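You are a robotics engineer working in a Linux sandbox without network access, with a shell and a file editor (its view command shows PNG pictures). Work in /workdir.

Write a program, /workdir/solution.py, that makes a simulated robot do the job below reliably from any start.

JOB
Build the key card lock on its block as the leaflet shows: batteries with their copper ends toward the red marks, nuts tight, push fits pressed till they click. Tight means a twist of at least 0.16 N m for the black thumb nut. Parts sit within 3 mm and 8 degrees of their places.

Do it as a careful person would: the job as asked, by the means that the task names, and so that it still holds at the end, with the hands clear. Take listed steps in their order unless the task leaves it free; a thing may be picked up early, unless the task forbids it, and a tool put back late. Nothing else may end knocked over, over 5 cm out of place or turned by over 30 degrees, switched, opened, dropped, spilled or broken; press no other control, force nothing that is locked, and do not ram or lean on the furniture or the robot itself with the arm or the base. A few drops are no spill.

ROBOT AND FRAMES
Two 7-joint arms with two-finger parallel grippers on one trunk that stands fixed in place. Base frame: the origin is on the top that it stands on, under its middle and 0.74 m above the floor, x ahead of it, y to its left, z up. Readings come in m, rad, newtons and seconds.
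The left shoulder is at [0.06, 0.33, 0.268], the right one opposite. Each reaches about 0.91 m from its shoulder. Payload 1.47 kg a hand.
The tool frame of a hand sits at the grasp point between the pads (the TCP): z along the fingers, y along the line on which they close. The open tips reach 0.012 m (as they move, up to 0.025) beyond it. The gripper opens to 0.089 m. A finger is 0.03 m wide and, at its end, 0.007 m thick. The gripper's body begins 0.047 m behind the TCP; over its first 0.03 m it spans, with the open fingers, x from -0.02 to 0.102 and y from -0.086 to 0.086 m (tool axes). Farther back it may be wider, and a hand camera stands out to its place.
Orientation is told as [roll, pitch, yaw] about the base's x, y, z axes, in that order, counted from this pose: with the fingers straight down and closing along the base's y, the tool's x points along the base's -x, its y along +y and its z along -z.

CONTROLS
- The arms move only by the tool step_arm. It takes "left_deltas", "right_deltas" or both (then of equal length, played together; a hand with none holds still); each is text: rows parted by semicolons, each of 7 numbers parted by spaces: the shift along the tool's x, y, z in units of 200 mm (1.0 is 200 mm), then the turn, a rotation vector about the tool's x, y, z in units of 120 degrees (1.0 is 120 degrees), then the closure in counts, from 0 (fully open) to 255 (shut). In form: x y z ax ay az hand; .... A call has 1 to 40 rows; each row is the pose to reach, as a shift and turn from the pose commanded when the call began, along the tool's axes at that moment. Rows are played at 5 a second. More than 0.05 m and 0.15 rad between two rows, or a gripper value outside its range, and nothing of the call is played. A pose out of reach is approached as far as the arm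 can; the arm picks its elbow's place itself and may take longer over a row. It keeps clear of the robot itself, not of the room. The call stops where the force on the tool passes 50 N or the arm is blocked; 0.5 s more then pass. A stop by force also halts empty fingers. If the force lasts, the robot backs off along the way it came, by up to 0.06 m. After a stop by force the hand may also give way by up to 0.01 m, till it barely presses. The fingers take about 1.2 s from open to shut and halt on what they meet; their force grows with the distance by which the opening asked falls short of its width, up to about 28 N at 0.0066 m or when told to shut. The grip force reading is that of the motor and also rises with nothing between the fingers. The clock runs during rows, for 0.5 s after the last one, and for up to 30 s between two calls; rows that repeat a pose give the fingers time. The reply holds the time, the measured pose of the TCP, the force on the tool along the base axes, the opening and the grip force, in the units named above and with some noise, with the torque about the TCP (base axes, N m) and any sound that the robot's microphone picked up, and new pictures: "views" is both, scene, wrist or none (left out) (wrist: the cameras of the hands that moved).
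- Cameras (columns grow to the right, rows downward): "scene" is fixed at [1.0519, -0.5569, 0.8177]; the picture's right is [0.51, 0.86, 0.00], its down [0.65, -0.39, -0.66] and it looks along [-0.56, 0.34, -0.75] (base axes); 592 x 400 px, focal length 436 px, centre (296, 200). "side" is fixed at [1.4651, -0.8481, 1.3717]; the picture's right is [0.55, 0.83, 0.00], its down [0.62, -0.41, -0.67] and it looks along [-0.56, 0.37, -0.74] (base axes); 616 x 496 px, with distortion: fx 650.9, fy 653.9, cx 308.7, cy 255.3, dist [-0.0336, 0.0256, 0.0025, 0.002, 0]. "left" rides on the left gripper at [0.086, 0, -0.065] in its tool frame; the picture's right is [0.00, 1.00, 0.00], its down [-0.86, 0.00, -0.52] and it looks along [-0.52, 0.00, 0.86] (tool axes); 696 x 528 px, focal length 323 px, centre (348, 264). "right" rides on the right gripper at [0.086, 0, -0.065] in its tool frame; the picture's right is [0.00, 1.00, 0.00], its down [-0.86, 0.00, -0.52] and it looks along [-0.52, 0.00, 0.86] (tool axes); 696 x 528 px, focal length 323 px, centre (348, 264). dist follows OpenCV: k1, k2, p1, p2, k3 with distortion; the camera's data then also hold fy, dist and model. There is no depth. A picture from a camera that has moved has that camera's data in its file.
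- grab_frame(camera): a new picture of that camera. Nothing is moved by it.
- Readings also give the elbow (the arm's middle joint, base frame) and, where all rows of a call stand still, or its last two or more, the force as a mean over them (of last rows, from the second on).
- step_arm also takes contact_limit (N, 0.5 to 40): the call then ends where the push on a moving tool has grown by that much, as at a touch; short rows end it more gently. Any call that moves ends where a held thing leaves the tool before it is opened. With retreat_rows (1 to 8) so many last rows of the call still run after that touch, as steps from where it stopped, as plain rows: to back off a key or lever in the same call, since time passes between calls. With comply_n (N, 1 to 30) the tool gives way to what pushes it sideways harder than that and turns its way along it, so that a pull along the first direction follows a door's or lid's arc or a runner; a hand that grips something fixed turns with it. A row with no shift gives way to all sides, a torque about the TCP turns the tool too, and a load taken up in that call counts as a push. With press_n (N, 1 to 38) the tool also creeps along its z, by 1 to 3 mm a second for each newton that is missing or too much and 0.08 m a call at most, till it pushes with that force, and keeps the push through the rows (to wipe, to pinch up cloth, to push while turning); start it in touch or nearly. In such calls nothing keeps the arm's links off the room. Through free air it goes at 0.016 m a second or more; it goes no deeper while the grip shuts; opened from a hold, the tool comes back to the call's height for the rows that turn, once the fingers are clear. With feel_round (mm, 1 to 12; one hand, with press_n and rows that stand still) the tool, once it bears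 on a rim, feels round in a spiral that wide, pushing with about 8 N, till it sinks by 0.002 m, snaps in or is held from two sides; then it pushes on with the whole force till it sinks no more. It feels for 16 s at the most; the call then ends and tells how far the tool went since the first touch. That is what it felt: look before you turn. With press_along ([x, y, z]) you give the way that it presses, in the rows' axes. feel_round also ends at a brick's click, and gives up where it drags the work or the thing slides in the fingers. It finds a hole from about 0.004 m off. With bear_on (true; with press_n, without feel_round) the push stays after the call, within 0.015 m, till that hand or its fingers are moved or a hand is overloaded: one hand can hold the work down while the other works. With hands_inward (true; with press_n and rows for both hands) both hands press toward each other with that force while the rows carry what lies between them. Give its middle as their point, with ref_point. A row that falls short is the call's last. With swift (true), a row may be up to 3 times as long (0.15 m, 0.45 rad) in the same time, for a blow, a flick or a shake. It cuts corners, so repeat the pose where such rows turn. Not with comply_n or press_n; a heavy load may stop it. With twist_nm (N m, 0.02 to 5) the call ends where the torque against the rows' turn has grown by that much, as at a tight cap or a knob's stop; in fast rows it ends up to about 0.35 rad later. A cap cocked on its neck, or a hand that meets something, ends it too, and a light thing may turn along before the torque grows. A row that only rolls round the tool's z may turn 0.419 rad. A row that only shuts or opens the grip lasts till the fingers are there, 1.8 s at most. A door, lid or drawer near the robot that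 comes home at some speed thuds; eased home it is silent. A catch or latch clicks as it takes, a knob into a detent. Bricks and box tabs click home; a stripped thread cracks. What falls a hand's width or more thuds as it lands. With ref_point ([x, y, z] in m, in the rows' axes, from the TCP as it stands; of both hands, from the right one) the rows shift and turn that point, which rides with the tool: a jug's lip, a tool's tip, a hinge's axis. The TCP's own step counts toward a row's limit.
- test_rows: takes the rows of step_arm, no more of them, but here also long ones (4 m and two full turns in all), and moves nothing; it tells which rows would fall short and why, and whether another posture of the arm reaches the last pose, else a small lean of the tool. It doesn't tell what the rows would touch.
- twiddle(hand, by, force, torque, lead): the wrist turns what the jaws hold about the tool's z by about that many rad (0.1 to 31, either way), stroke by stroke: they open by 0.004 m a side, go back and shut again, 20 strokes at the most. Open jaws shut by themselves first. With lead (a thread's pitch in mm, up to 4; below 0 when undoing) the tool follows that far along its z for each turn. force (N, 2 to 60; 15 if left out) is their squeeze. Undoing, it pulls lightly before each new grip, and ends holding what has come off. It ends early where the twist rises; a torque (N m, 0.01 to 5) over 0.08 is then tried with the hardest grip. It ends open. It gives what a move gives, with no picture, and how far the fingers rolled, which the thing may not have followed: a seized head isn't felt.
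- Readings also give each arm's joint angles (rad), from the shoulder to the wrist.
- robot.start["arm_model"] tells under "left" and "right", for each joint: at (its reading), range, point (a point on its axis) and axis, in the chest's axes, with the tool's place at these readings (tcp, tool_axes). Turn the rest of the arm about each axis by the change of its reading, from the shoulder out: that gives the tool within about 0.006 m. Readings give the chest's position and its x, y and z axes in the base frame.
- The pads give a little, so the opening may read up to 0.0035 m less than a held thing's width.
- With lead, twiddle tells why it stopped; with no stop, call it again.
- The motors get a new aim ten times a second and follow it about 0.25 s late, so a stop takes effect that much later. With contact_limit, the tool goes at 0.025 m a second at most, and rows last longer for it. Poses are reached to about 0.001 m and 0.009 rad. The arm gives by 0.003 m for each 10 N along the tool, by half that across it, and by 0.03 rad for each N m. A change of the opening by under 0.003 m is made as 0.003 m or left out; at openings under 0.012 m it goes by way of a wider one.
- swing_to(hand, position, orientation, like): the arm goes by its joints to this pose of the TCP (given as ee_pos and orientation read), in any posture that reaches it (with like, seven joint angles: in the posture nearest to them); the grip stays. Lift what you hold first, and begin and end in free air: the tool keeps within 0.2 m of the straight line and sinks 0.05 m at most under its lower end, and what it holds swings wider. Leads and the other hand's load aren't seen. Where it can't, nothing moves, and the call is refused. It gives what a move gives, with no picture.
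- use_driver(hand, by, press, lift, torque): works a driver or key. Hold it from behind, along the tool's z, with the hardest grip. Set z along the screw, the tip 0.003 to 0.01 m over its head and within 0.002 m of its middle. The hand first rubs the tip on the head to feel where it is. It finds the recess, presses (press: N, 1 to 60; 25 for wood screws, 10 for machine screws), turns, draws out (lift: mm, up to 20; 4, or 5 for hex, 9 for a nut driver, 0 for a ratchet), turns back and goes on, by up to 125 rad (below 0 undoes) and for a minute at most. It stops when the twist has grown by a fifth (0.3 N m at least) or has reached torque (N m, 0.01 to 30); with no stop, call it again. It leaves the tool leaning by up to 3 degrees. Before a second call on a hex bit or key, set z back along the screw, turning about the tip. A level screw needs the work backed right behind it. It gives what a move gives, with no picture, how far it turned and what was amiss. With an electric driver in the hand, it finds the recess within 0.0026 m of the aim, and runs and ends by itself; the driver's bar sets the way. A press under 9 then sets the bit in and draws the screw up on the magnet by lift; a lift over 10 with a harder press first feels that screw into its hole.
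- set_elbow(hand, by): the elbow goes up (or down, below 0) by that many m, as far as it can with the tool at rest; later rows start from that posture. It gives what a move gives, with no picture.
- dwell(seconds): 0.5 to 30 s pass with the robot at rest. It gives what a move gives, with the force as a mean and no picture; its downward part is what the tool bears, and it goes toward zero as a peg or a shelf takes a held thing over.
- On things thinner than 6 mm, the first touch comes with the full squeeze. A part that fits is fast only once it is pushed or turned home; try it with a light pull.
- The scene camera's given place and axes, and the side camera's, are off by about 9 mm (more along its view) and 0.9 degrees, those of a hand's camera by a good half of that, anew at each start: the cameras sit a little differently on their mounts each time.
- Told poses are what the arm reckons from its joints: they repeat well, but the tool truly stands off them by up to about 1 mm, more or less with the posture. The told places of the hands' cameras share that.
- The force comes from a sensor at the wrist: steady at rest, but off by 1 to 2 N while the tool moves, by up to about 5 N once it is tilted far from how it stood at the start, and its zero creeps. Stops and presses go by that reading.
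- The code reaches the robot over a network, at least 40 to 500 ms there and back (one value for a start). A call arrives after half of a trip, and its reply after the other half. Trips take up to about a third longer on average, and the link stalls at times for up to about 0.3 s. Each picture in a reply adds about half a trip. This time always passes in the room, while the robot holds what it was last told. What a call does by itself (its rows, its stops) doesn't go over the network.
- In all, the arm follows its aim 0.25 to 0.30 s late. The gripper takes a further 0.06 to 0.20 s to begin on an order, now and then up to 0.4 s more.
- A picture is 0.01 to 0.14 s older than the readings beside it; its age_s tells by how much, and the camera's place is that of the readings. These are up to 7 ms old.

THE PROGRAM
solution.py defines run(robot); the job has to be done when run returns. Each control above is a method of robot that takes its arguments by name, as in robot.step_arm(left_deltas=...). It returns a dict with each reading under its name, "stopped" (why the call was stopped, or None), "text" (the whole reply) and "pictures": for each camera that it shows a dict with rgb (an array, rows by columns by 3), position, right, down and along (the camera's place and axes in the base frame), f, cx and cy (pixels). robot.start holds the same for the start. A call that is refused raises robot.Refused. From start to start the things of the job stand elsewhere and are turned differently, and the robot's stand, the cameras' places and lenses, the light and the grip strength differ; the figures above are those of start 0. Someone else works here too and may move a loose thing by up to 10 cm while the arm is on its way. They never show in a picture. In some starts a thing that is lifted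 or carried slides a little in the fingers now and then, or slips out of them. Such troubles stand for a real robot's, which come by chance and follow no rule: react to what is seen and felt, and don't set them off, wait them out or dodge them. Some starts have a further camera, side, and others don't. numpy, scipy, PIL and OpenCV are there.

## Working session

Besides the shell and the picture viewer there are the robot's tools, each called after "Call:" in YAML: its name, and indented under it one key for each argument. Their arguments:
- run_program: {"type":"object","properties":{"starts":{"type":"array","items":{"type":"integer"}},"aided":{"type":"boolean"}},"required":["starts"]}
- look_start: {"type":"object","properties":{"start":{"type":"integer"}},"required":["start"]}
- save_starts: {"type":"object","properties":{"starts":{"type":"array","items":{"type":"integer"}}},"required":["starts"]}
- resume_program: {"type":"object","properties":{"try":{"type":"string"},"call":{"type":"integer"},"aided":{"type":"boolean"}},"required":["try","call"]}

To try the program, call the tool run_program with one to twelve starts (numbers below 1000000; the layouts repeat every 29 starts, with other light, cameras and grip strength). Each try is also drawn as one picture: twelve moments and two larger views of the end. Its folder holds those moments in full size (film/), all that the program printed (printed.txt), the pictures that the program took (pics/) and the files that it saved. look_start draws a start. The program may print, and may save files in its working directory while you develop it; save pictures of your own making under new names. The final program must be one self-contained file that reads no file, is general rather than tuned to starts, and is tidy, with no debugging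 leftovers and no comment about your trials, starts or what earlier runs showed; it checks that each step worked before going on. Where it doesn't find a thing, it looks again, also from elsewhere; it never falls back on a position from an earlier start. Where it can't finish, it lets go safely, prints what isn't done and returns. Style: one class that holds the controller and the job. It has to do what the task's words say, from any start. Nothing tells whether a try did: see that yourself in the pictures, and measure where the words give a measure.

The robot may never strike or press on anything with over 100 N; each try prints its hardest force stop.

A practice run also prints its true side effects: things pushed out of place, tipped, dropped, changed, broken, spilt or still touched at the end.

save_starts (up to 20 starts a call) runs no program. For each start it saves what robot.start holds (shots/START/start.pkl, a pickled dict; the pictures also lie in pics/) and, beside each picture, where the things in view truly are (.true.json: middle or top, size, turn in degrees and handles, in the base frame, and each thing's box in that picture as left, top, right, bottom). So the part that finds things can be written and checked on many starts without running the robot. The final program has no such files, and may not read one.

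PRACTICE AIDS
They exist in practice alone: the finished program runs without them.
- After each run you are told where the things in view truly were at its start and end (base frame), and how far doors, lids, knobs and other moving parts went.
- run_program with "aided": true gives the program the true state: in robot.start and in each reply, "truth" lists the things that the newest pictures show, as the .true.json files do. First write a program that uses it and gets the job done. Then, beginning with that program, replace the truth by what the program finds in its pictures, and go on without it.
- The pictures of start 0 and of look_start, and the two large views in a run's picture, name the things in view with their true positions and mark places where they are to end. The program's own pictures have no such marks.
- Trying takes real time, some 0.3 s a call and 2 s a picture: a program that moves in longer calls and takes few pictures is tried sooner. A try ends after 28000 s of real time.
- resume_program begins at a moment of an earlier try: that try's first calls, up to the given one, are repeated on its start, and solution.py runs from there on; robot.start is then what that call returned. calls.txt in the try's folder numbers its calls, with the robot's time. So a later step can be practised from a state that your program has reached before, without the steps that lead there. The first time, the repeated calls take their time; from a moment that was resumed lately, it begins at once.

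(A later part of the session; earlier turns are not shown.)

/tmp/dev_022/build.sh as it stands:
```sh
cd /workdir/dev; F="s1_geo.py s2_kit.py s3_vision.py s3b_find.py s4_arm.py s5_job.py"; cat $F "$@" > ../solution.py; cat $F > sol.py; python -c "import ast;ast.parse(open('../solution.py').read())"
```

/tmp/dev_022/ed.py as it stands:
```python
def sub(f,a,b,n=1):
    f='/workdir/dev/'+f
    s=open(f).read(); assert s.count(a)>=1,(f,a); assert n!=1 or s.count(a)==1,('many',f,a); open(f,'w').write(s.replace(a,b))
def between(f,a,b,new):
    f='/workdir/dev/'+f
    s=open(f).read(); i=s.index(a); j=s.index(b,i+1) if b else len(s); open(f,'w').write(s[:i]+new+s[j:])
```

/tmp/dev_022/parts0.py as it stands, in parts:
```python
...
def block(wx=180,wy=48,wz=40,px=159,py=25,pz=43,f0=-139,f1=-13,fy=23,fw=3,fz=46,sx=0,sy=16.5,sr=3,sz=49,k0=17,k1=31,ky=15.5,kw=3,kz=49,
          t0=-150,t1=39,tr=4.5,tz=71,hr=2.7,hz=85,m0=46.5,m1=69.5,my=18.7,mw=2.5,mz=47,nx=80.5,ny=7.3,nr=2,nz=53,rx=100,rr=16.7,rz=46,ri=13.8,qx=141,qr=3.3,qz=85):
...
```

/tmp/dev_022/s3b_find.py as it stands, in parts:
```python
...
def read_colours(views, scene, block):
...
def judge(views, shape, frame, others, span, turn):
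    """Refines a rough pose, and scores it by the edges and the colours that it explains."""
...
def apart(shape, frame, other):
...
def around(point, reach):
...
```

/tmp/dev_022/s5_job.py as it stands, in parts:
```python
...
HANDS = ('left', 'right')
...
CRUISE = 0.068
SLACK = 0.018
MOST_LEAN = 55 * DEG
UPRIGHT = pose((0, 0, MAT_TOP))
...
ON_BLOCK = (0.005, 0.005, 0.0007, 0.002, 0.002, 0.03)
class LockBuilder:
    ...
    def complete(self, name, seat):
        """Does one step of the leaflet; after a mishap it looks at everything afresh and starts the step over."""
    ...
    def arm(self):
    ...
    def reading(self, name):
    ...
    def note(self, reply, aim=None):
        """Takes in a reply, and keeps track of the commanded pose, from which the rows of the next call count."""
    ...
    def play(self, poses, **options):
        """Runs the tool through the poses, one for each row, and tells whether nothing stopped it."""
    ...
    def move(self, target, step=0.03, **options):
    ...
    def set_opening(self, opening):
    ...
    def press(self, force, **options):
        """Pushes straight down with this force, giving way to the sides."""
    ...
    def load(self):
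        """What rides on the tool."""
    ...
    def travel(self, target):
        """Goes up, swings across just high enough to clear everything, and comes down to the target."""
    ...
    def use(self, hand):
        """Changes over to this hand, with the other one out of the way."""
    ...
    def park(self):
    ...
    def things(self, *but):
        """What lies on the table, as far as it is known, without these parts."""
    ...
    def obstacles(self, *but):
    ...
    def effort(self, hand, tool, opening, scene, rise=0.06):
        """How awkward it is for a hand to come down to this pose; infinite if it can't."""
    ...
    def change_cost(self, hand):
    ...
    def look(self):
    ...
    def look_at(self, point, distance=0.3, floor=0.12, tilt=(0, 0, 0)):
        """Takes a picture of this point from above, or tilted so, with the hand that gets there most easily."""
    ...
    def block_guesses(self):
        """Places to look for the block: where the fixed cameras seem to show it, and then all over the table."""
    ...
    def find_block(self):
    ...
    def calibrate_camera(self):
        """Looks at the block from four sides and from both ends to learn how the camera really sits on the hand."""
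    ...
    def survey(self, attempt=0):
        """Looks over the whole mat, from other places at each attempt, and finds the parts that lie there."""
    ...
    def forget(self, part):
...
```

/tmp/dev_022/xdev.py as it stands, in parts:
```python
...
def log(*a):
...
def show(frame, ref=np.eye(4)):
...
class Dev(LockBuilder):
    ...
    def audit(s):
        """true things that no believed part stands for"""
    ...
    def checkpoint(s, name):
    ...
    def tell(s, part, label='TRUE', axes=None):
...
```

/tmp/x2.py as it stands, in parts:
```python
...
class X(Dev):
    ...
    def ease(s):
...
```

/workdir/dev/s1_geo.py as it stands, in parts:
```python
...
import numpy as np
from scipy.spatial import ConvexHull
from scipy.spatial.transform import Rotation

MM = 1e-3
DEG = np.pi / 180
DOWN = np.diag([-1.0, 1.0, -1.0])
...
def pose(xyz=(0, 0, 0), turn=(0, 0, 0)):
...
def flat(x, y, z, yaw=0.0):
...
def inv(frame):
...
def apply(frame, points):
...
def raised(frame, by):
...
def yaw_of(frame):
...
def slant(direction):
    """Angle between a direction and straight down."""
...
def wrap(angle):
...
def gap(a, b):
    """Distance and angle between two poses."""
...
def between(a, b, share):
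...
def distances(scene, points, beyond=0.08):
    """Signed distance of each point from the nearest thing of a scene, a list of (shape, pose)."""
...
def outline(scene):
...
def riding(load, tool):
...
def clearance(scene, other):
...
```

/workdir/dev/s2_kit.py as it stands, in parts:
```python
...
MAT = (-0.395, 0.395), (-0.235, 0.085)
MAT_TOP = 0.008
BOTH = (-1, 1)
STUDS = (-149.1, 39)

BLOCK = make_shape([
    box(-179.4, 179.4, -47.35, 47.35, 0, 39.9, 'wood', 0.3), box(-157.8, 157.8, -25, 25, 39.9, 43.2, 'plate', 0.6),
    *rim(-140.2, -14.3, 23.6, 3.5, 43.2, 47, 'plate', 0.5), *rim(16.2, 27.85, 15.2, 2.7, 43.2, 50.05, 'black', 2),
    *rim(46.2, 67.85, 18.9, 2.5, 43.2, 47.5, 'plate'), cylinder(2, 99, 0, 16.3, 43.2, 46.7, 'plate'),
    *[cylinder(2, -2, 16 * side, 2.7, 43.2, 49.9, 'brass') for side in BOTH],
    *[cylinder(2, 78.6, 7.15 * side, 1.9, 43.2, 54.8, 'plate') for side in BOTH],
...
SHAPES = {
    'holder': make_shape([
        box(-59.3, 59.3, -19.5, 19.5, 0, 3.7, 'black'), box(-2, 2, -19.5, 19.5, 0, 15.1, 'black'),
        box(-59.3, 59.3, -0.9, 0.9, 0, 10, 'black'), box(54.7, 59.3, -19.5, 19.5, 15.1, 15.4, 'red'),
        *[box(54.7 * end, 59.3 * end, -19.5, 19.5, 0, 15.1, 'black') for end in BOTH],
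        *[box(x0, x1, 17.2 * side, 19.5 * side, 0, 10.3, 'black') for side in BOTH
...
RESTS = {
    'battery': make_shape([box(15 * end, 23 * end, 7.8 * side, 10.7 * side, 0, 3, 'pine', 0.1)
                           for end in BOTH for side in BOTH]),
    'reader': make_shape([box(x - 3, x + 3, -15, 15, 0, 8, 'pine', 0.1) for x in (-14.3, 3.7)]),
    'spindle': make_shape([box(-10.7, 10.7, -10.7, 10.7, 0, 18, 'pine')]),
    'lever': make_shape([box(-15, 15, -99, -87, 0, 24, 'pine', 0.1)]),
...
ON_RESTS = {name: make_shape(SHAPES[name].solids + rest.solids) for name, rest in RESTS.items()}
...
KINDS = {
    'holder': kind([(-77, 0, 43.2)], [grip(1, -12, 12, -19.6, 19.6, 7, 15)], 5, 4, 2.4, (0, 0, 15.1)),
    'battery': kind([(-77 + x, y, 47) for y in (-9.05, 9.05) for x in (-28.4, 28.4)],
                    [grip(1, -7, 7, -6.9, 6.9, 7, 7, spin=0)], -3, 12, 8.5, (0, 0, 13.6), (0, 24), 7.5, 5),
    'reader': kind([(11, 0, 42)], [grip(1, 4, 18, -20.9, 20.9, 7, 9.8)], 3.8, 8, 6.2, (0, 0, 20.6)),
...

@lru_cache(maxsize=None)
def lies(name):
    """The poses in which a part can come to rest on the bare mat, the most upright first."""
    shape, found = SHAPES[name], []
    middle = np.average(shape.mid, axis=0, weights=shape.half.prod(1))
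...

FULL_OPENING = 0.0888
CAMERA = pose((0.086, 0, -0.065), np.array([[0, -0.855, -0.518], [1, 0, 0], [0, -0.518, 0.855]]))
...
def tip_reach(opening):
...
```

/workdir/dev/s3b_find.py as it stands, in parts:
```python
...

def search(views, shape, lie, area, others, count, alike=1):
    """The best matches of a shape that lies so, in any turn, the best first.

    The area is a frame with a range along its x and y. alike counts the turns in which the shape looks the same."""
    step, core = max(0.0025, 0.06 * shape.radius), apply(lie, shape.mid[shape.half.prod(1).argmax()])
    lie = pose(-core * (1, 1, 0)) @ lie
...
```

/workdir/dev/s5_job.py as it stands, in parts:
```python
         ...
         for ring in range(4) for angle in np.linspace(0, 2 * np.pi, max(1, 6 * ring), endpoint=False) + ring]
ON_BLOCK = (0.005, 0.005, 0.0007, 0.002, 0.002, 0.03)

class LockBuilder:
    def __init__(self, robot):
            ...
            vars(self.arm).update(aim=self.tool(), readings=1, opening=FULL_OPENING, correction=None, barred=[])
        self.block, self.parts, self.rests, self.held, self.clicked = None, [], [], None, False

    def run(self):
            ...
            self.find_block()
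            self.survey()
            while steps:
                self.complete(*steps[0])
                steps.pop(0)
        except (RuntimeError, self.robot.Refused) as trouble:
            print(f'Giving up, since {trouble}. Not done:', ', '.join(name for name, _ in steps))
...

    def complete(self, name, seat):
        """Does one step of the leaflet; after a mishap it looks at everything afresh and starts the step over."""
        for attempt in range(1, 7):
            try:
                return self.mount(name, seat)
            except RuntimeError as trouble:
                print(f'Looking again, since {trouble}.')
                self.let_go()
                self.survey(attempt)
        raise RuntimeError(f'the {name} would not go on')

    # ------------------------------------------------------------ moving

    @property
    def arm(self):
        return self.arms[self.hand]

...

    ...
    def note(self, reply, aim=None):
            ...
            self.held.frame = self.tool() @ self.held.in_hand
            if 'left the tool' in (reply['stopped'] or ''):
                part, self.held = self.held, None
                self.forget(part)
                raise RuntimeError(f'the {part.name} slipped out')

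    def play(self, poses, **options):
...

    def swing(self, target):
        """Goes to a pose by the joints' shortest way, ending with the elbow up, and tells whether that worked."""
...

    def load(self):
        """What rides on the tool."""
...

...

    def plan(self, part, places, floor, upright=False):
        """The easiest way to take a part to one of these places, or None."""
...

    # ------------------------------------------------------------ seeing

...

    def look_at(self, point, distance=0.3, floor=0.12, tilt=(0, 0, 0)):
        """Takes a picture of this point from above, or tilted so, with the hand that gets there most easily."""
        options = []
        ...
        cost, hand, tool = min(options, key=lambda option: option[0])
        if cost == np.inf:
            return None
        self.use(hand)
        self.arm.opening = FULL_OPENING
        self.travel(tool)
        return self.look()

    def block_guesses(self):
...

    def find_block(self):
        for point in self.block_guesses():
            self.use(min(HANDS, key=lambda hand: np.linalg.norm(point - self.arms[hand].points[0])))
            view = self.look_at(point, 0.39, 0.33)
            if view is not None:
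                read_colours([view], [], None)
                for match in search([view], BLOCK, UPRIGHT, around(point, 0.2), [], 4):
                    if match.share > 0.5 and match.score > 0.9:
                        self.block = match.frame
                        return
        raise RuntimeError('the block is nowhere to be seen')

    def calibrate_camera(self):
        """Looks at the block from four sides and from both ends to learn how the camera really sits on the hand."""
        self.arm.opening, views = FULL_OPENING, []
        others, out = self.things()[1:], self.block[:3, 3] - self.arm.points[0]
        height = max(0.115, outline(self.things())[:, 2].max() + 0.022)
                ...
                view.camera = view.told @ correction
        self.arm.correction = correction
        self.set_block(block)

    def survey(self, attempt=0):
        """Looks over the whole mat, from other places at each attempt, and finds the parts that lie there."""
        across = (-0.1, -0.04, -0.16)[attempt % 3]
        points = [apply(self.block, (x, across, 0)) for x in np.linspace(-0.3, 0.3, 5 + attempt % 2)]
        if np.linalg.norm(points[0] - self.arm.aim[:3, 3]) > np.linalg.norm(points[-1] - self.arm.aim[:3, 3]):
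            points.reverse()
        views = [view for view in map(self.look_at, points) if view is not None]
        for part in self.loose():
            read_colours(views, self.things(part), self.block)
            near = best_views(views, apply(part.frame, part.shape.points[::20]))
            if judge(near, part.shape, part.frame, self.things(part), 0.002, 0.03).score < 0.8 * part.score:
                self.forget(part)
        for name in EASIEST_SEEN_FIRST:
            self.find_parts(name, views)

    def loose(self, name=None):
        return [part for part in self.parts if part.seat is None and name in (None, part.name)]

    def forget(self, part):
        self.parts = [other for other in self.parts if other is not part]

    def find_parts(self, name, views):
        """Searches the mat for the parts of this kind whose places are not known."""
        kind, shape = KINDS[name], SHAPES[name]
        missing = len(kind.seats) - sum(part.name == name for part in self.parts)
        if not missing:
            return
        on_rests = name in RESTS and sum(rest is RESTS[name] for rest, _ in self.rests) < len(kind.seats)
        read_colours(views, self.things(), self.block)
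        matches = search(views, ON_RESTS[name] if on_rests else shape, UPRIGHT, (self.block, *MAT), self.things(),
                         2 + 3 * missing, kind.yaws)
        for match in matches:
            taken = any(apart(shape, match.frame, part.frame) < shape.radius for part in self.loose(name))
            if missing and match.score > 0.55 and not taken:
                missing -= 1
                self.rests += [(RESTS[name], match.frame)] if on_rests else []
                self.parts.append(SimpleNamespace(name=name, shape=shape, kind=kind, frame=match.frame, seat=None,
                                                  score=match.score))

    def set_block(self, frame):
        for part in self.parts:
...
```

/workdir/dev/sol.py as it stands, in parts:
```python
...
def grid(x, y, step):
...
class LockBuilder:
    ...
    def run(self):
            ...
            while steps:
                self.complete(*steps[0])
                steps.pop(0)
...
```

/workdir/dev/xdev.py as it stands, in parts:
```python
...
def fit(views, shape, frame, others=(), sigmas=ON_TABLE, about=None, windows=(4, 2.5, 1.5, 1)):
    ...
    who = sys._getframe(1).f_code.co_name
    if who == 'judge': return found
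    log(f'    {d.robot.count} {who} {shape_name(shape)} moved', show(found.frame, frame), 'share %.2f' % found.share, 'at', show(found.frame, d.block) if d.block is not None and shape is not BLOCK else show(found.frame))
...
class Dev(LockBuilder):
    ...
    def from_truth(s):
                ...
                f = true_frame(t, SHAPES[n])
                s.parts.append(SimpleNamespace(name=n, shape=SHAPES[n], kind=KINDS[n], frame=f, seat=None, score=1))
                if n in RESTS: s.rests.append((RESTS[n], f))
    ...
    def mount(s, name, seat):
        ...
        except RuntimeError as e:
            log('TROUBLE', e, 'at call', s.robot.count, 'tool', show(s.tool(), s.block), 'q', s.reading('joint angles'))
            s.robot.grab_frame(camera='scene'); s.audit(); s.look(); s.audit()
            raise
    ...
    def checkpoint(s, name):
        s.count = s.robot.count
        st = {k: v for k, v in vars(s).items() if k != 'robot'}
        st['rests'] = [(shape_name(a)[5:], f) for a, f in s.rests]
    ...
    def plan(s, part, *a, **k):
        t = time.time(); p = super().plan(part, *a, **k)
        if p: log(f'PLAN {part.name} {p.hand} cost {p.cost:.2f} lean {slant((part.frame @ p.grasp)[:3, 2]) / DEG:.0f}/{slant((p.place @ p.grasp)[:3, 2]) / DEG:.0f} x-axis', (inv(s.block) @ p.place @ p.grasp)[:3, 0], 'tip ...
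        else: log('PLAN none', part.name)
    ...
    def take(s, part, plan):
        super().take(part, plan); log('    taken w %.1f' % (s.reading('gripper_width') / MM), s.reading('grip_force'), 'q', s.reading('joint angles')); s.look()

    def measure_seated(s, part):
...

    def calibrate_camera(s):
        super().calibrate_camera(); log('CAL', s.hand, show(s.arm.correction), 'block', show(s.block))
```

```bash
cd /workdir; cat > /tmp/e2.py <<'E'
exec(open('/workdir/dev/ed.py').read())
sub('s1_geo.py','from scipy.spatial import ConvexHull\n','')
between('s2_kit.py','''

@lru_cache(maxsize=None)
def lies''','FULL_OPENING = ','''

def lie(name, up):
    """The pose in which a part rests on the bare mat with this direction of its own upward."""
    turned = pose(turn=Rotation.align_vectors([(0, 0, 1)], [up])[0].as_matrix()) @ pose(-SHAPES[name].centre)
    return raised(turned, MAT_TOP - apply(turned, SHAPES[name].outline)[:, 2].min())


# how parts can lie when they are off their rests or have fallen over, the most upright first
UPWARD = {
    'reader': [(0.23, 0, 0.97)], 'motor': [(0, 0, 1), (1, 0, 0), (-1, 0, 0), (0, -0.14, -1)],
    'spindle': [(0, 0, 1), (1, 0, 0)], 'nut': [(0, 0, 1), (1, 0, 0), (0, 0, -1)],
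    'lever': [(0, 0.24, 0.97), (1, 0.02, -0.08), (-1, 0.02, -0.08), (0, 0, -1)]}
LIES = {name: [lie(name, up) for up in UPWARD.get(name, [(0, 0, 1)])] for name in KINDS}

''')
f='s5_job.py'
between(f,'RINGS = ','ON_BLOCK','''GOLDEN_ANGLE = 137.5 * DEG
''')
between(f,'    def complete(','    # ------------------------------------------------------------ moving','''    def complete(self, name, seat):
        """Does one step of the leaflet; after a mishap it frees the hand, looks afresh and starts the step over."""
        for attempt in range(7):
            try:
                if attempt:
                    self.let_go()
                    self.measure_block(self.look_at(self.block[:3, 3]))
                if self.missing(name):
                    self.find_again(name, attempt)
                return self.mount(name, seat)
            except self.troubles as trouble:
                print(f'Looking again, since {trouble}.')
        raise RuntimeError(f'the {name} would not go on')

''')
sub(f,'''        self.block, self.parts, self.rests, self.held, self.clicked = None, [], [], None, False
''','''        self.block, self.parts, self.rests, self.last_seen = None, [], [], {}
        self.held, self.clicked, self.troubles = None, False, (RuntimeError, robot.Refused)
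''')
sub(f,'except (RuntimeError, self.robot.Refused) as','except self.troubles as',2)
sub(f,'''            self.survey()
            while''','''            self.find_parts()
            while''')
sub(f,'''            if 'left the tool' in (reply['stopped'] or ''):
                part, self.held = self.held, None
                self.forget(part)
                raise RuntimeError(f'the {part.name} slipped out')
''','''            if 'left the tool' in (reply['stopped'] or '') or self.reading('gripper_width') < 0.5 * self.held.grip.width:
                part, self.held = self.held, None
                self.lose(part, 'slipped out')
''')
between(f,'    def swing(','    def load(','''    def ease(self):
        """Takes the push off after a press, without sliding over what was pressed."""
        if not self.swing(raised(self.tool(), 0.3 * MM), self.reading('joint angles')):
            self.press(1)

    def swing(self, target, joints=None):
        """Goes to a pose by the joints' shortest way, as a rule with the elbow up, and tells whether that worked."""
        angles = Rotation.from_matrix(target[:3, :3] @ DOWN).as_euler('xyz')
        like = posture(self.arm, target) if joints is None else joints
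        try:
            self.note(self.robot.swing_to(hand=self.hand, position=target[:3, 3].tolist(), orientation=angles.tolist(),
                                          like=like.tolist()))
        except self.robot.Refused:
            return False
        return not self.reply['stopped']

''')
between(f,'    def plan(','    # ------------------------------------------------------------ seeing','''    def plan(self, part, places, floor, sprung=0.0, upright=False):
        """The easiest way to take a part to one of these places, where the fingertips stay above floor, or None."""
        options = []
        for grip in part.kind.grips:
            for axes in grasp_axes(grip):
                for place in places if slant(part.frame[:3, :3] @ axes[:, 2]) < MOST_LEAN else []:
                    turns = [frame[:3, :3] @ axes for frame in (part.frame, place)]
                    leans = np.array([slant(turn[:, 2]) for turn in turns])
                    if leans[1] < (DEG if upright else MOST_LEAN):
                        sight = sum(max(0.0, slant(turn @ (-0.6, 0, 0.8)) - 0.8) for turn in turns)
                        cost = leans @ (0.4 + leans) + 2 * sight + 0.3 * gap(part.frame, place)[1]
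                        options.append((cost, grip, axes, place))
        best, scene = SimpleNamespace(cost=np.inf), self.obstacles(part)

        def fits(tool, opening):
            return clearance(scene, [(gripper_shape(round(opening / MM)), tool)]) > 0.7 * MM

        for tried, (cost, grip, axes, place) in enumerate(sorted(options, key=lambda option: option[0])):
            if cost >= best.cost or (tried > 500 and best.cost < np.inf):
                break
            rough = [frame @ pose(grip.centre - 0.016 * axes[:, 2], axes) for frame in (part.frame, place)]
            hands = [hand for hand, arm in self.arms.items() if best.cost - cost - self.change_cost(hand)
                     > 0.7 * sum(strain(arm, posture(arm, tool)) for tool in rough)]
            for lowest in MAT_TOP + np.array([2.5, 3.3, 4.2, 7, 11] if hands else []) * MM:
                grasp, quality = best_hold(grip, axes, [(part.frame, lowest), (place, floor)])
                tools = part.frame @ grasp, raised(place, sprung) @ grasp
                if quality > 0.25 and fits(tools[0], grip.width) and fits(tools[1], grip.width + part.kind.slack):
                    break
            else:
                continue
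            slack = SLACK if fits(tools[0], grip.width + SLACK) else SLACK / 3
            for hand in hands:
                total = cost + 3 * (1 - quality) + self.change_cost(hand) + (slack < SLACK)
                for tool, spare in zip(tools, (slack, part.kind.slack)):
                    total += self.effort(hand, tool, grip.width + spare, scene) if total < best.cost else 0
                if total < best.cost:
                    best = SimpleNamespace(cost=total, hand=hand, grip=grip, grasp=grasp, place=place, slack=slack)
        return best if best.cost < np.inf else None

    def plan_halt(self, part):
        """A way to set a part down at a free spot of the mat that is easy to reach, as upright as can be, or None."""
        size = part.shape.radius
        spots = apply(self.block, grid(*((low + size / 2 + 0.02, high - size / 2 - 0.02) for low, high in MAT), 0.015))
        room = distances(self.things(part), spots, size + 0.035)
        spot = spots[np.argmax(room - 0.03 * np.linalg.norm(spots - (0.42, 0, 0), axis=1))]
        for rest in LIES[part.name]:
            plan = self.plan(part, [flat(*spot[:2], 0, yaw * DEG) @ rest for yaw in range(0, 360, 45)], MAT_TOP + 0.003)
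            if plan:
                return plan
        return None

''')
sub(f,'''        if cost == np.inf:
            return None
        self.use(hand)
        self.arm.opening = FULL_OPENING
        self.travel(tool)
        return self.look()
''','''        if cost == np.inf:
            return []
        self.use(hand)
        self.arm.opening = FULL_OPENING
        self.travel(tool)
        return [self.look()]
''')
sub(f,'''"""Takes a picture of this point from above, or tilted so, with the hand that gets there most easily."""''','''"""A view of this point from above, or tilted so, by the hand that gets there most easily, if one does."""''')
between(f,'    def find_block(','    def calibrate_camera(','''    def find_block(self):
        for point in self.block_guesses():
            self.use(min(HANDS, key=lambda hand: np.linalg.norm(point - self.arms[hand].points[0])))
            views = self.look_at(point, 0.39, 0.33)
            read_colours(views, [], None)
            for match in search(views, BLOCK, UPRIGHT, around(point, 0.2), [], 4):
                if match.share > 0.45 and match.score > 0.85:
                    try:
                        self.block = match.frame
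                        return self.calibrate_camera()
                    except RuntimeError:
                        self.park()
                        self.block = None
        raise RuntimeError('the block is nowhere to be seen')

''')
sub(f,'''        self.arm.correction = correction
        self.set_block(block)
''','''        if np.mean([found.share for found in fits]) < 0.45:
            raise RuntimeError(f'the {self.hand} camera does not show the block as it should')
        self.arm.correction = correction
        self.set_block(block)
''')
between(f,'    def survey(',None,'''    def survey(self, attempt=0):
        """Views of the whole mat, from other places at each attempt."""
        across = (-0.1, -0.04, -0.16)[attempt % 3]
        points = [apply(self.block, (x, across, 0)) for x in np.linspace(-0.3, 0.3, 5 + attempt % 2)]
        if np.linalg.norm(points[0] - self.arm.aim[:3, 3]) > np.linalg.norm(points[-1] - self.arm.aim[:3, 3]):
            points.reverse()
        return [view for point in points for view in self.look_at(point)]

    def loose(self, name):
        return [part for part in self.parts if part.seat is None and part.name == name]

    def missing(self, name):
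        return len(KINDS[name].seats) - sum(part.name == name for part in self.parts)

    def rests_missing(self, name):
        return name in RESTS and sum(rest is RESTS[name] for rest, _ in self.rests) < len(KINDS[name].seats)

    def add_part(self, name, frame):
        self.parts.append(SimpleNamespace(name=name, shape=SHAPES[name], kind=KINDS[name], frame=frame, seat=None))
        if self.rests_missing(name) and slant(-frame[:3, 2]) < 0.05:
            self.rests.append((RESTS[name], frame))

    def lose(self, part, how):
        """Breaks off the work on a part whose place is no longer known."""
        self.parts = [other for other in self.parts if other is not part]
        self.last_seen[part.name] = part.frame
        raise RuntimeError(f'the {part.name} {how}')

    def find_parts(self):
        """Searches the mat for the parts as they lie ready."""
        views = self.survey()
        for name in EASIEST_SEEN_FIRST:
            shape = SHAPES[name]
            read_colours(views, self.things(), self.block)
            for match in search(views, ON_RESTS.get(name, shape), UPRIGHT, (self.block, *MAT), self.things(),
                                2 + 3 * self.missing(name), KINDS[name].yaws):
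                taken = any(apart(shape, match.frame, part.frame) < shape.radius for part in self.loose(name))
                if self.missing(name) and match.score > 0.55 and not taken:
                    self.add_part(name, match.frame)

    def matches(self, name, views, area, level=0.0):
        """Where the views may show a lost part, lying in any way at this level above the mat; the best first."""
        poses = LIES[name] + [UPRIGHT] * (slant(-LIES[name][0][:3, 2]) > 0.05).item()
        found = [match for frame in poses for match in search(
            views, SHAPES[name], raised(frame, level), area, self.things(), 3,
            KINDS[name].yaws if abs(frame[2, 2]) > 0.99 else 1)]
        return sorted(found, key=lambda match: -match.score)

    def part_guesses(self, name, attempt):
        """Poses near which to look for a lost part: where it was last, and then where a survey seems to show it."""
        if name in self.last_seen:
            yield self.last_seen[name]
        views, margin = self.survey(attempt), 0.02 * attempt * np.array(BOTH)
        read_colours(views, self.things(), self.block)
        tried = []
        for match in self.matches(name, views, (self.block, *(MAT + margin))):
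            if len(tried) < 3 and all(apart(SHAPES[name], match.frame, frame) > 0.08 for frame in tried):
                tried.append(match.frame)
                yield match.frame

    def inspect(self, name, guess):
        """Looks round a pose from three sides, and gives the best match of a lost part there, or None.

        The part may lie on the mat, on the block or askew on something else."""
        shape, others = SHAPES[name], self.things()
        point = apply(guess, shape.centre) * (1, 1, 0) + (0, 0, MAT_TOP)
        on_block = distances(others[:1], point[None])[0] < 0.02
        views = [view for angle in (0, 2.1, 4.2) for view in self.look_at(
            point + (0, 0, 0.05 * on_block), 0.21, 0.135, 0.5 * np.array([np.cos(angle), np.sin(angle), 0]))]
        if not views:
            return None
        read_colours(views, others, self.block)
        found = self.matches(name, views, around(point, 0.11))
        if on_block:
            read_colours(views, [], self.block)
            for level in (0.04, 0.048, 0.056, 0.074):
                found += self.matches(name, views, around(point, 0.03), level)
        found += [judge(views, shape, raised(guess, rise), others, 0.008, 0.15) for rise in (0, 0.004)[:1 + on_block]]
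        found = [match for match in found if clearance(others, [(shape, match.frame)]) > -0.004 and all(
            apart(shape, match.frame, part.frame) > 0.01 for part in self.parts if part.name == name)]
        found = sorted(found, key=lambda match: -match.score)[:3]
        return max((loosen(views, shape, match, others) for match in found), key=lambda match: match.score, default=None)

    def find_again(self, name, attempt):
        for guess in self.part_guesses(name, attempt):
            match = self.inspect(name, guess)
            if match and match.score > 0.9 - 0.04 * attempt:
                return self.add_part(name, match.frame)

    def set_block(self, frame):
        """Takes on a new measure of the block. If it has slid, so has the board with all that lies on it."""
        before, after = (flat(*block[:2, 3], 0, yaw_of(block)) for block in (self.block, frame))
        slide = after @ inv(before) if gap(before, after) @ np.array([1, 0.3]) > 0.004 else np.eye(4)
        for part in self.parts:
            if part is not self.held:
                part.frame = (slide if part.seat is None else frame @ inv(self.block)) @ part.frame
        self.block, self.rests = frame, [(rest, slide @ place) for rest, place in self.rests]

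    def measure_block(self, views):
        level, others = flat(*self.block[:2, 3], MAT_TOP, yaw_of(self.block)), self.things()[1:]
        best = fit(views, BLOCK, level, others, ON_BLOCK)
        for span, enough in ((0.012, 0.65), (0.1, 0.35)):
            if views and best.share < enough:
                start = seek(views[0], BLOCK, level, others, span, 2 * span)
                found = fit(views, BLOCK, start, others, ON_BLOCK, windows=(6, 4, 2.5, 1.5, 1))
                best = found if found.share > max(0.45, best.share + 0.08) else best
        if best.share > 0.35:
            self.set_block(best.frame)

    def measure_loose(self, part):
        """Takes a close look at a part, which may have been moved or turned, and tells whether it lay as thought."""
        view, others, before = self.look(), self.things(part), part.frame
        read_colours([view], self.beside(part), self.block)
        best = judge([view], part.shape, before, others, 0.004, 6 * DEG)
        for match in search([view], part.shape, before, around(apply(before, part.shape.centre), 0.03), others, 3,
                            part.kind.yaws if abs(before[2, 2]) > 0.99 else 1)[:1]:
            best = match if match.score > best.score + 0.1 else best
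        if best.share < 0.4 or best.score < 0.6 or apart(part.shape, best.frame, before) > 0.008:
            self.lose(part, 'is not where it was')
        part.frame = best.frame
        return part.name == 'nut' or gap(part.frame, before)[1] < 0.2

    def beside(self, part):
        """The things that could be mistaken for a part, unless it lies on top of them."""
        return self.things(part) if outline([(part.shape, part.frame)])[:, 2].min() < MAT_TOP + 0.02 else []

    def still_there(self, part):
        view = self.look()
        read_colours([view], self.beside(part), self.block)
        match = judge([view], part.shape, part.frame, self.things(part), 0.004, 6 * DEG)
        return match.score > 0.36 and apart(part.shape, match.frame, part.frame) < 0.003

    def measure_held(self, view):
        """Measures how far the held part has slid along the fingers and tipped between them."""
        part, tool, others = self.held, self.tool(), self.things(self.held)
        edges = visible_edges(view, part.shape, part.frame, others, most=250)
        if len(edges.points) > 12:
            slides = np.arange(-3, 8, 0.5)[:, None] * MM * tool[:3, 2]
            start = pose(slides[edge_scores(edges, part.frame, slides, 1)[0].argmax()]) @ part.frame
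            sigmas = (0.3 * MM, 0, 2 * MM, 0, 0.01, 0.01 * (part.name == 'cover'))
            found = fit([view], part.shape, start, others, sigmas, tool @ pose(apply(part.in_hand, part.grip.centre)),
                        (2.5, 1.5, 1))
            slide = (apply(found.frame, part.grip.centre) - apply(part.frame, part.grip.centre)) @ tool[:3, 2]
            if found.share > 0.4:
                part.frame = pose(-slide * tool[:3, 2] * (abs(slide) < 1.1 * MM)) @ found.frame
                part.in_hand = inv(tool) @ part.frame

    def measure_seated(self, part):
        view = self.look()
        self.measure_block([view])
        found = fit([view], part.shape, part.frame, self.things(part), (0.002, 0.002, 0, 0, 0, 0.05))
        if found.share > 0.5:
            part.frame = found.frame

    # ------------------------------------------------------------ handling

    def approach(self, part, plan):
        """The way of the open fingers down to a part, from a height at which they clear whatever lies on the mat."""
        tool = part.frame @ plan.grasp
        near = pose(0.028 * way_up(tool)) @ tool
        return raised(near, max(0.002, CRUISE - 0.014 - outline(riding(self.load(), near))[:, 2].min())), near, tool

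    def take(self, part, plan):
        above, near, tool = self.approach(part, plan)
        self.move(above)
        if not self.play(line(above, near) + line(near, tool) + [tool], contact_limit=6):
            self.lose(part, 'has something in the way of the fingers')
        if not self.still_there(part):
            self.lose(part, 'has been moved')
        if abs(self.set_opening(plan.grip.width - 0.012) - plan.grip.width) > 2.5 * MM:
            self.lose(part, 'was missed by the fingers')
        part.grip, part.in_hand = plan.grip, squeezed(plan.grip, inv(self.tool()) @ part.frame)
        part.home, self.held = self.tool() @ part.in_hand, part
        self.move(raised(self.arm.aim, 0.022), 0.008)

    def release(self, slack=SLACK / 2):
        self.held = None
        self.set_opening(float(self.reading('gripper_width')) + slack)
        self.move(pose(0.025 * way_up(self.arm.aim)) @ self.arm.aim, 0.01)

    def let_go(self):
        """Frees the hand; what it still holds is set down gently at its home, which is where it was taken."""
        part = self.held
        if part:
            tool = part.home @ inv(part.in_hand)
            self.travel(raised(tool, 0.03))
            self.move(raised(tool, -0.002), 0.004, contact_limit=3)
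            part.frame = part.home
        self.release(SLACK / 3)

    def fetch(self, name, seat):
        """Picks up the nearest part of a kind with a grip that suits this seat.

        If no grip suits both places, the part is first set down elsewhere."""
        if not self.loose(name):
            raise RuntimeError(f'the {name} is not to be seen')
        kind, centre = KINDS[name], SHAPES[name].centre
        part = min(self.loose(name), key=lambda part: gap(part.frame, self.block @ seat)[0])
        places = [self.block @ seat @ pose(centre, turn) @ pose(-centre) for turn in kind.alike]
        for _ in range(5):
            direct = self.plan(part, places, MAT_TOP + seat[2, 3] + kind.floor, kind.sprung, name == 'nut')
            plan = direct or self.plan_halt(part)
            if plan is None:
                self.lose(part, 'cannot be gripped where it seems to lie')
            part.goal = inv(self.block) @ plan.place
            self.use(plan.hand)
            self.arm.opening = plan.grip.width + plan.slack
            self.travel(self.approach(part, plan)[0])
            if self.measure_loose(part):
                self.take(part, plan)
                if direct:
                    return part
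                part.home = plan.place
                self.let_go()
        raise RuntimeError(f'the {name} does not lie still')

    def seat_now(self, part):
        """Where a part belongs: the spindle goes where the follower lies, and the lever where the spindle stands."""
        seat = self.block @ part.goal
        for under in self.parts:
            if (under.name, part.name) in (('follower', 'spindle'), ('spindle', 'lever')) and under.seat is not None:
                return under.frame @ inv(self.block @ under.seat) @ seat
        return seat

    def height(self, part):
        return (apply(part.frame, part.shape.centre) - apply(self.seat_now(part), part.shape.centre))[2]

    def over(self, part, height, aside=(0, 0), turn=0.0):
        """The tool's pose that puts the held part this high over its seat."""
        seat = self.seat_now(part)
        offset = pose(seat[:3, 3] + self.block[:3, :3] @ (*aside, height), (0, 0, turn)) @ pose(-seat[:3, 3])
        return offset @ seat @ inv(part.in_hand)

    def line_up(self, part):
        """Holds a part just over its seat and measures both. The cover would hide the block, so it stays aside."""
        self.travel(self.over(part, part.kind.entry + 0.012, (0, -0.11 if part.name == 'cover' else 0)))
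        view = self.look()
        self.measure_held(view)
        self.measure_block([view])
        self.move(self.over(part, part.kind.entry + 0.012))
        self.move(self.over(part, part.kind.entry + 0.004))

    def insert(self, part):
        """Lowers a part till it touches. While it catches on its seat, it is tried along a spiral round that."""
        self.clicked, count, presses, lowest = False, 0, 0, np.inf
        for attempt in range(60):
            radius = 0.4 * MM * np.sqrt(count)
            spot = (radius * np.array([np.cos(count * GOLDEN_ANGLE), np.sin(count * GOLDEN_ANGLE)]),
                    (count % 3 - 1) * 0.4 * radius / part.shape.radius)
            if attempt:
                self.play([raised(self.arm.aim, 0.002), *[self.over(part, self.height(part) + 0.002, *spot)] * 2])
            if attempt % 6 == 5:
                self.measure_held(self.look())
            self.move(self.over(part, -0.003, *spot), 0.004 if self.height(part) > 0.03 else 0.002, contact_limit=3)
            height = self.height(part)
            if height < part.kind.entered + min(0.1 * count, 1.5) * MM:
                if part.kind.button is None or part.kind.sprung or self.push_home() or self.height(part) < 0.002:
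                    return
                presses += 1
            count, lowest = 1 if height < lowest - 0.005 else count + 1, min(lowest, height)
            if count > 40 or presses > 3:
                break
        raise RuntimeError(f'the {part.name} keeps catching on its seat')

    def push_home(self):
        """Presses harder and harder till it clicks, eases off again, and tells whether it clicked."""
        for force in (12, 21, 30, 38):
            if not self.clicked:
                self.press(force)
        self.ease()
        return self.clicked

    def poke(self, part):
        """Presses a push fit with the closed fingertips, unless they feel that it lies too high."""
        button, scene, options = apply(self.seat_now(part), part.kind.button), self.obstacles(part), []
        for yaw in yaw_of(self.block) + np.arange(0, 360, 180 if part.name == 'battery' else 90) * DEG:
            for lean in np.array([0, 10, 20, 30]) * DEG:
                tool = pose(button, pointing(yaw, lean)) @ pose((0.015 if lean else 0, 0, -tip_reach(0)))
                options.append((self.effort(self.hand, raised(tool, 0.001), 0, scene) + 3 * lean, tool))
        cost, tool = min(options, key=lambda option: option[0])
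        if cost == np.inf:
            return
        self.arm.opening = 0.0
        above = raised(tool, 0.018)
        if gap(self.arm.aim, above)[1] < 0.3:
            self.play(line(self.arm.aim, above, 0.008) + [above] * 4)
        else:
            self.travel(above)
        self.move(raised(tool, -0.002), 0.003, contact_limit=3)
        if self.tool()[2, 3] - tool[2, 3] < 0.0075:
            self.push_home()
        self.move(raised(self.arm.aim, 0.025))

    def screw_down(self, part):
        """Runs a nut down its thread, centring the fingers on it now and then, and tells whether it came tight."""
        self.press(4)
        self.held, start, rolled, stalls = None, self.tool()[:3, 3], 0.0, 0
        for _ in range(12):
            self.note(self.robot.twiddle(hand=self.hand, by=11, force=20, torque=0.25, lead=PITCH / MM))
            stop = self.reply['stopped'] or ''
            rolled += float(self.reply['text'].partition('fingers rolled:')[2].split()[0])
            stalls += 'torque asked for' in stop
            if 'on nothing' in stop or ('torque asked for' in stop and (rolled > 0.8 * THREAD or stalls > 2)):
                return 'torque asked for' in stop
            self.set_opening(part.grip.width + 0.01)
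            sunk = PITCH * min(rolled, THREAD) / (2 * np.pi)
            self.move(pose(start - (0, 0, sunk), pointing(yaw_of(self.tool()) + np.pi)), 0.003)
        return False

    def straighten(self, part):
        """Takes up the play: the cover is set so that it props the spindle against the lever's weight, and the lever
        is set square to the block."""
        if part.name == 'cover':
            self.move(self.over(part, self.height(part), (0, 0.0015)), 0.001)
        elif part.name == 'lever':
            turn = wrap(yaw_of(self.block) - yaw_of(part.frame))
            self.move(pose(part.frame[:3, 3], (0, 0, turn)) @ pose(-part.frame[:3, 3]) @ self.arm.aim, 0.001)

    def mount(self, name, seat):
        part = self.fetch(name, seat)
        self.line_up(part)
        self.insert(part)
        self.straighten(part)
        fast = self.screw_down(part) if name == 'nut' else part.kind.button is None
        self.release(part.kind.slack)
        part.frame = self.seat_now(part)
        if part.kind.button is not None and not self.clicked:
            self.poke(part)
        if not (fast or self.clicked):
            self.lose(part, 'did not come fast')
        part.seat, self.arm.opening = part.goal, 0.06
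        self.play([raised(self.arm.aim, 0.015)] * 4)
        self.measure_seated(part)
''')
sub('s2_kit.py','''STUDS = (-149.1, 39)
''','''STUDS = (-149.1, 39)
PITCH = 0.8 * MM
THREAD = 6 * 2 * np.pi
''')
sub('s3b_find.py','''def search(''','''def loosen(views, shape, match, others):
    """A match with its height and tilt fitted too, if that explains the views clearly better."""
    free = fit(views, shape, match.frame, others, FREE, pose(apply(match.frame, shape.centre)), (6, 4, 4, 2.5, 1.5, 1))
    loose = judge(views, shape, free.frame, others, MM, 0)
    return loose if loose.share > match.share + 0.08 else match


def search(''')
sub('s3b_find.py','''    step, core = max(''','''    if not views:
        return []
    step, core = max(''')
E
python /tmp/e2.py; sh dev/build.sh; grep -n "fingers rolled" runs/021_start20/log.txt | head -2; sed -n '/^def yaw_of/,/^def between/p' dev/s1_geo.py; python - <<'E'
import pickle
s=pickle.load(open('/workdir/shots/0/start.pkl','rb')); print(list(s))
E
```

```text
6899:fingers rolled: 16.755
6923:fingers rolled: 15.708
def yaw_of(frame):
    return np.arctan2(frame[1, 0], frame[0, 0])


def slant(direction):
    """Angle between a direction and straight down."""
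    return np.arccos(np.clip(-direction[2] / np.linalg.norm(direction), -1, 1))


def wrap(angle):
    return (angle + np.pi) % (2 * np.pi) - np.pi


def gap(a, b):
    """Distance and angle between two poses."""
    return np.linalg.norm(a[:3, 3] - b[:3, 3]), np.linalg.norm(rotvec(inv(a) @ b))


def between(a, b, share):
['stopped', 'text', 'time_s', 'left_ee_pos', 'left_orientation', 'left_force', 'left_moment', 'left_gripper_width', 'left_grip_force', 'left_joint angles', 'left_elbow', 'right_ee_pos', 'right_orientation', 'right_force', 'right_moment', 'right_gripper_width', 'right_grip_force', 'right_joint angles', 'right_elbow', 'chest position', 'chest axes', 'pictures', 'arm_model']
```

```bash
cd /workdir; cat > /tmp/e3.py <<'E'
exec(open('/workdir/dev/ed.py').read())
f='s5_job.py'
between(f,'    def screw_down(','    def straighten(','''    def screw_down(self, part):
        """Runs a nut down its thread, centring the fingers on it now and then, and tells whether it came tight."""
        self.press(4)
        start, rolled, stalls, misses = self.tool()[:3, 3], 0.0, 0, 0
        for _ in range(12):
            self.note(self.robot.twiddle(hand=self.hand, by=11, force=20, torque=0.25, lead=PITCH / MM))
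            rolled += float(self.reply['text'].partition('fingers rolled:')[2].partition('\\n')[0] or 0)
            stalled, missed = (words in (self.reply['stopped'] or '') for words in ('torque asked for', 'on nothing'))
            stalls, misses = stalls + stalled, misses + missed
            if misses > 1 or (stalled and (rolled > 0.8 * THREAD or stalls > 2)):
                return stalled
            self.set_opening(part.grip.width + 0.01)
            sunk = PITCH * min(rolled, THREAD) / (2 * np.pi)
            self.move(pose(start - (0, 0, sunk), pointing(yaw_of(self.tool()) + np.pi)), 0.003)
        return False

''')
sub(f,'''        self.insert(part)
        self.straighten(part)
''','''        self.insert(part)
        self.held = None
        self.straighten(part)
''')
sub(f,'''        part.seat, self.arm.opening = part.goal, 0.06
        self.play([raised(self.arm.aim, 0.015)] * 4)
        self.measure_seated(part)
''','''        part.seat = part.goal
        return part
''')
sub(f,'''    def measure_seated(self, part):
        view''','''    def measure_seated(self, part):
        self.arm.opening = 0.06
        self.play([raised(self.arm.aim, 0.015)] * 4)
        view''')
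sub(f,'''                self.complete(*steps[0])''','''                self.measure_seated(self.complete(*steps[0]))''')
sub(f,'start, rolled, stalls, misses =','start, rolled, stalls, blanks =')
sub(f,'stalled, missed = (','stalled, blank = (')
sub(f,'stalls, misses = stalls + stalled, misses + missed','stalls, blanks = stalls + stalled, blanks + blank')
sub(f,'if misses > 1','if blanks > 1')
f='xdev.py'
between(f,'    def survey(s','    def measure_loose(s','''    def find_parts(s):
        t = time.process_time(); super().find_parts()
        s.robot.grab_frame(camera='scene')
        log('SURVEY', '%.0f s cpu' % (time.process_time() - t), len(s.parts)); s.audit()

    def inspect(s, name, guess):
        t = time.process_time(); m = super().inspect(name, guess)
        log('INSPECT', name, 'call', s.robot.count, 'guess', show(guess, s.block), '%.0f s cpu' % (time.process_time() - t), m and 'share %.2f score %.2f ' % (m.share, m.score) + show(m.frame, s.block))
        pickle.dump(dict(name=name, guess=guess, call=s.robot.count), open('inspect.pkl', 'ab'))
        if m: s.tell(SimpleNamespace(name=name, frame=m.frame, shape=SHAPES[name]))
        return m

    def find_again(s, name, attempt):
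        super().find_again(name, attempt); s.audit()

    mishaps = 0

    def mount(s, name, seat):
        s.checkpoint(f'{s.robot.count}_{name}')
        try:
            return super().mount(name, seat)
        except RuntimeError as e:
            log('TROUBLE', e, 'at call', s.robot.count, 'tool', show(s.tool(), s.block), 'q', s.reading('joint angles'))
            s.robot.grab_frame(camera='scene'); s.audit(); s.look()
            s.mishaps += 1
            if s.mishaps > s.most or s.reply['time_s'] > s.longest: raise TimeoutError
            raise

    most, longest = 4, 1500

    def still_there(s, part):
        r = super().still_there(part)
        if not r: s.tell(part, 'NOT STILL', s.tool())
        return r

''')
sub(f,"if k != 'robot'}","if k not in ('robot', 'troubles')}")
sub(f,"seat=None, score=1","seat=None")
sub(f,"if who == 'judge': return found","if who in ('judge', 'loosen', '<listcomp>'): return found")
sub(f,"s.reading('joint angles')); s.look()\n","s.reading('joint angles'))\n")
sub(f,"'%.1f s' % (time.time() - t)","'slack %.0f' % (p.slack / MM), '%.1f s' % (time.process_time() - t)")
sub(f,"t = time.time(); p = super().plan","t = time.process_time(); p = super().plan")
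sub(f,'''    def calibrate_camera(s):''','''    def straighten(s, part):
        super().straighten(part)
        if part.name in ('cover', 'lever'): log('    straightened', show(s.tool() @ part.in_hand, s.block @ part.goal), 'F', s.reading('force'))

    def calibrate_camera(s):''')
E
python /tmp/e3.py; sh dev/build.sh xdev.py /tmp/x1.py; cat dev/t_plan.py; python -m pyflakes dev/sol.py 2>&1 | head
```

```text
import sys,os,json,glob,pickle,time
sys.path.insert(0,'/workdir/dev'); os.chdir('/tmp')
exec(open('/workdir/dev/sol.py').read()+open('/workdir/dev/xdev.py').read())
LOG=sys.stdout
def offline(n):
    st=pickle.load(open(f'/workdir/shots/{n}/start.pkl','rb'))
    T=json.load(open(f'/workdir/shots/0/pics/000_scene.true.json'))['things']
    B0=true_frame(T[0],BLOCK)
    b=[t for f in glob.glob(f'/workdir/shots/{n}/pics/000_*.true.json') for t in json.load(open(f))['things'] if t['name']=='lock test block'][0]
    st['truth']=T
    d=Dev(SimpleNamespace(start=st,Refused=Exception)); d.from_truth()
    M=true_frame(b,BLOCK)@inv(B0); d.block=M@d.block
    for p in d.parts: p.frame=M@p.frame
    d.rests=[(a,M@f) for a,f in d.rests]
    d.hand=min(HANDS, key=lambda h: np.linalg.norm(d.block[:3, 3] - d.arms[h].points[0])); d.arm.correction=np.eye(4)
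    return d
if __name__=='__main__':
  for n in map(int,sys.argv[1:]):
    d=offline(n); print('== start',n)
    for name,kind in KINDS.items():
        for seat in kind.seats:
            loose=[p for p in d.parts if p.name==name and p.seat is None]
            part=min(loose,key=lambda part: gap(part.frame,d.block@seat)[0]); c=part.shape.centre
            places=[d.block@seat@pose(c,t)@pose(-c) for t in kind.alike]
            p=d.plan(part,places,(d.block@seat)[2,3]+kind.floor,upright=name=='nut')
            if p: d.hand=p.hand; d.arm.correction=np.eye(4)
            part.frame=d.block@seat; part.seat=seat
python3.13: No module named pyflakes
```

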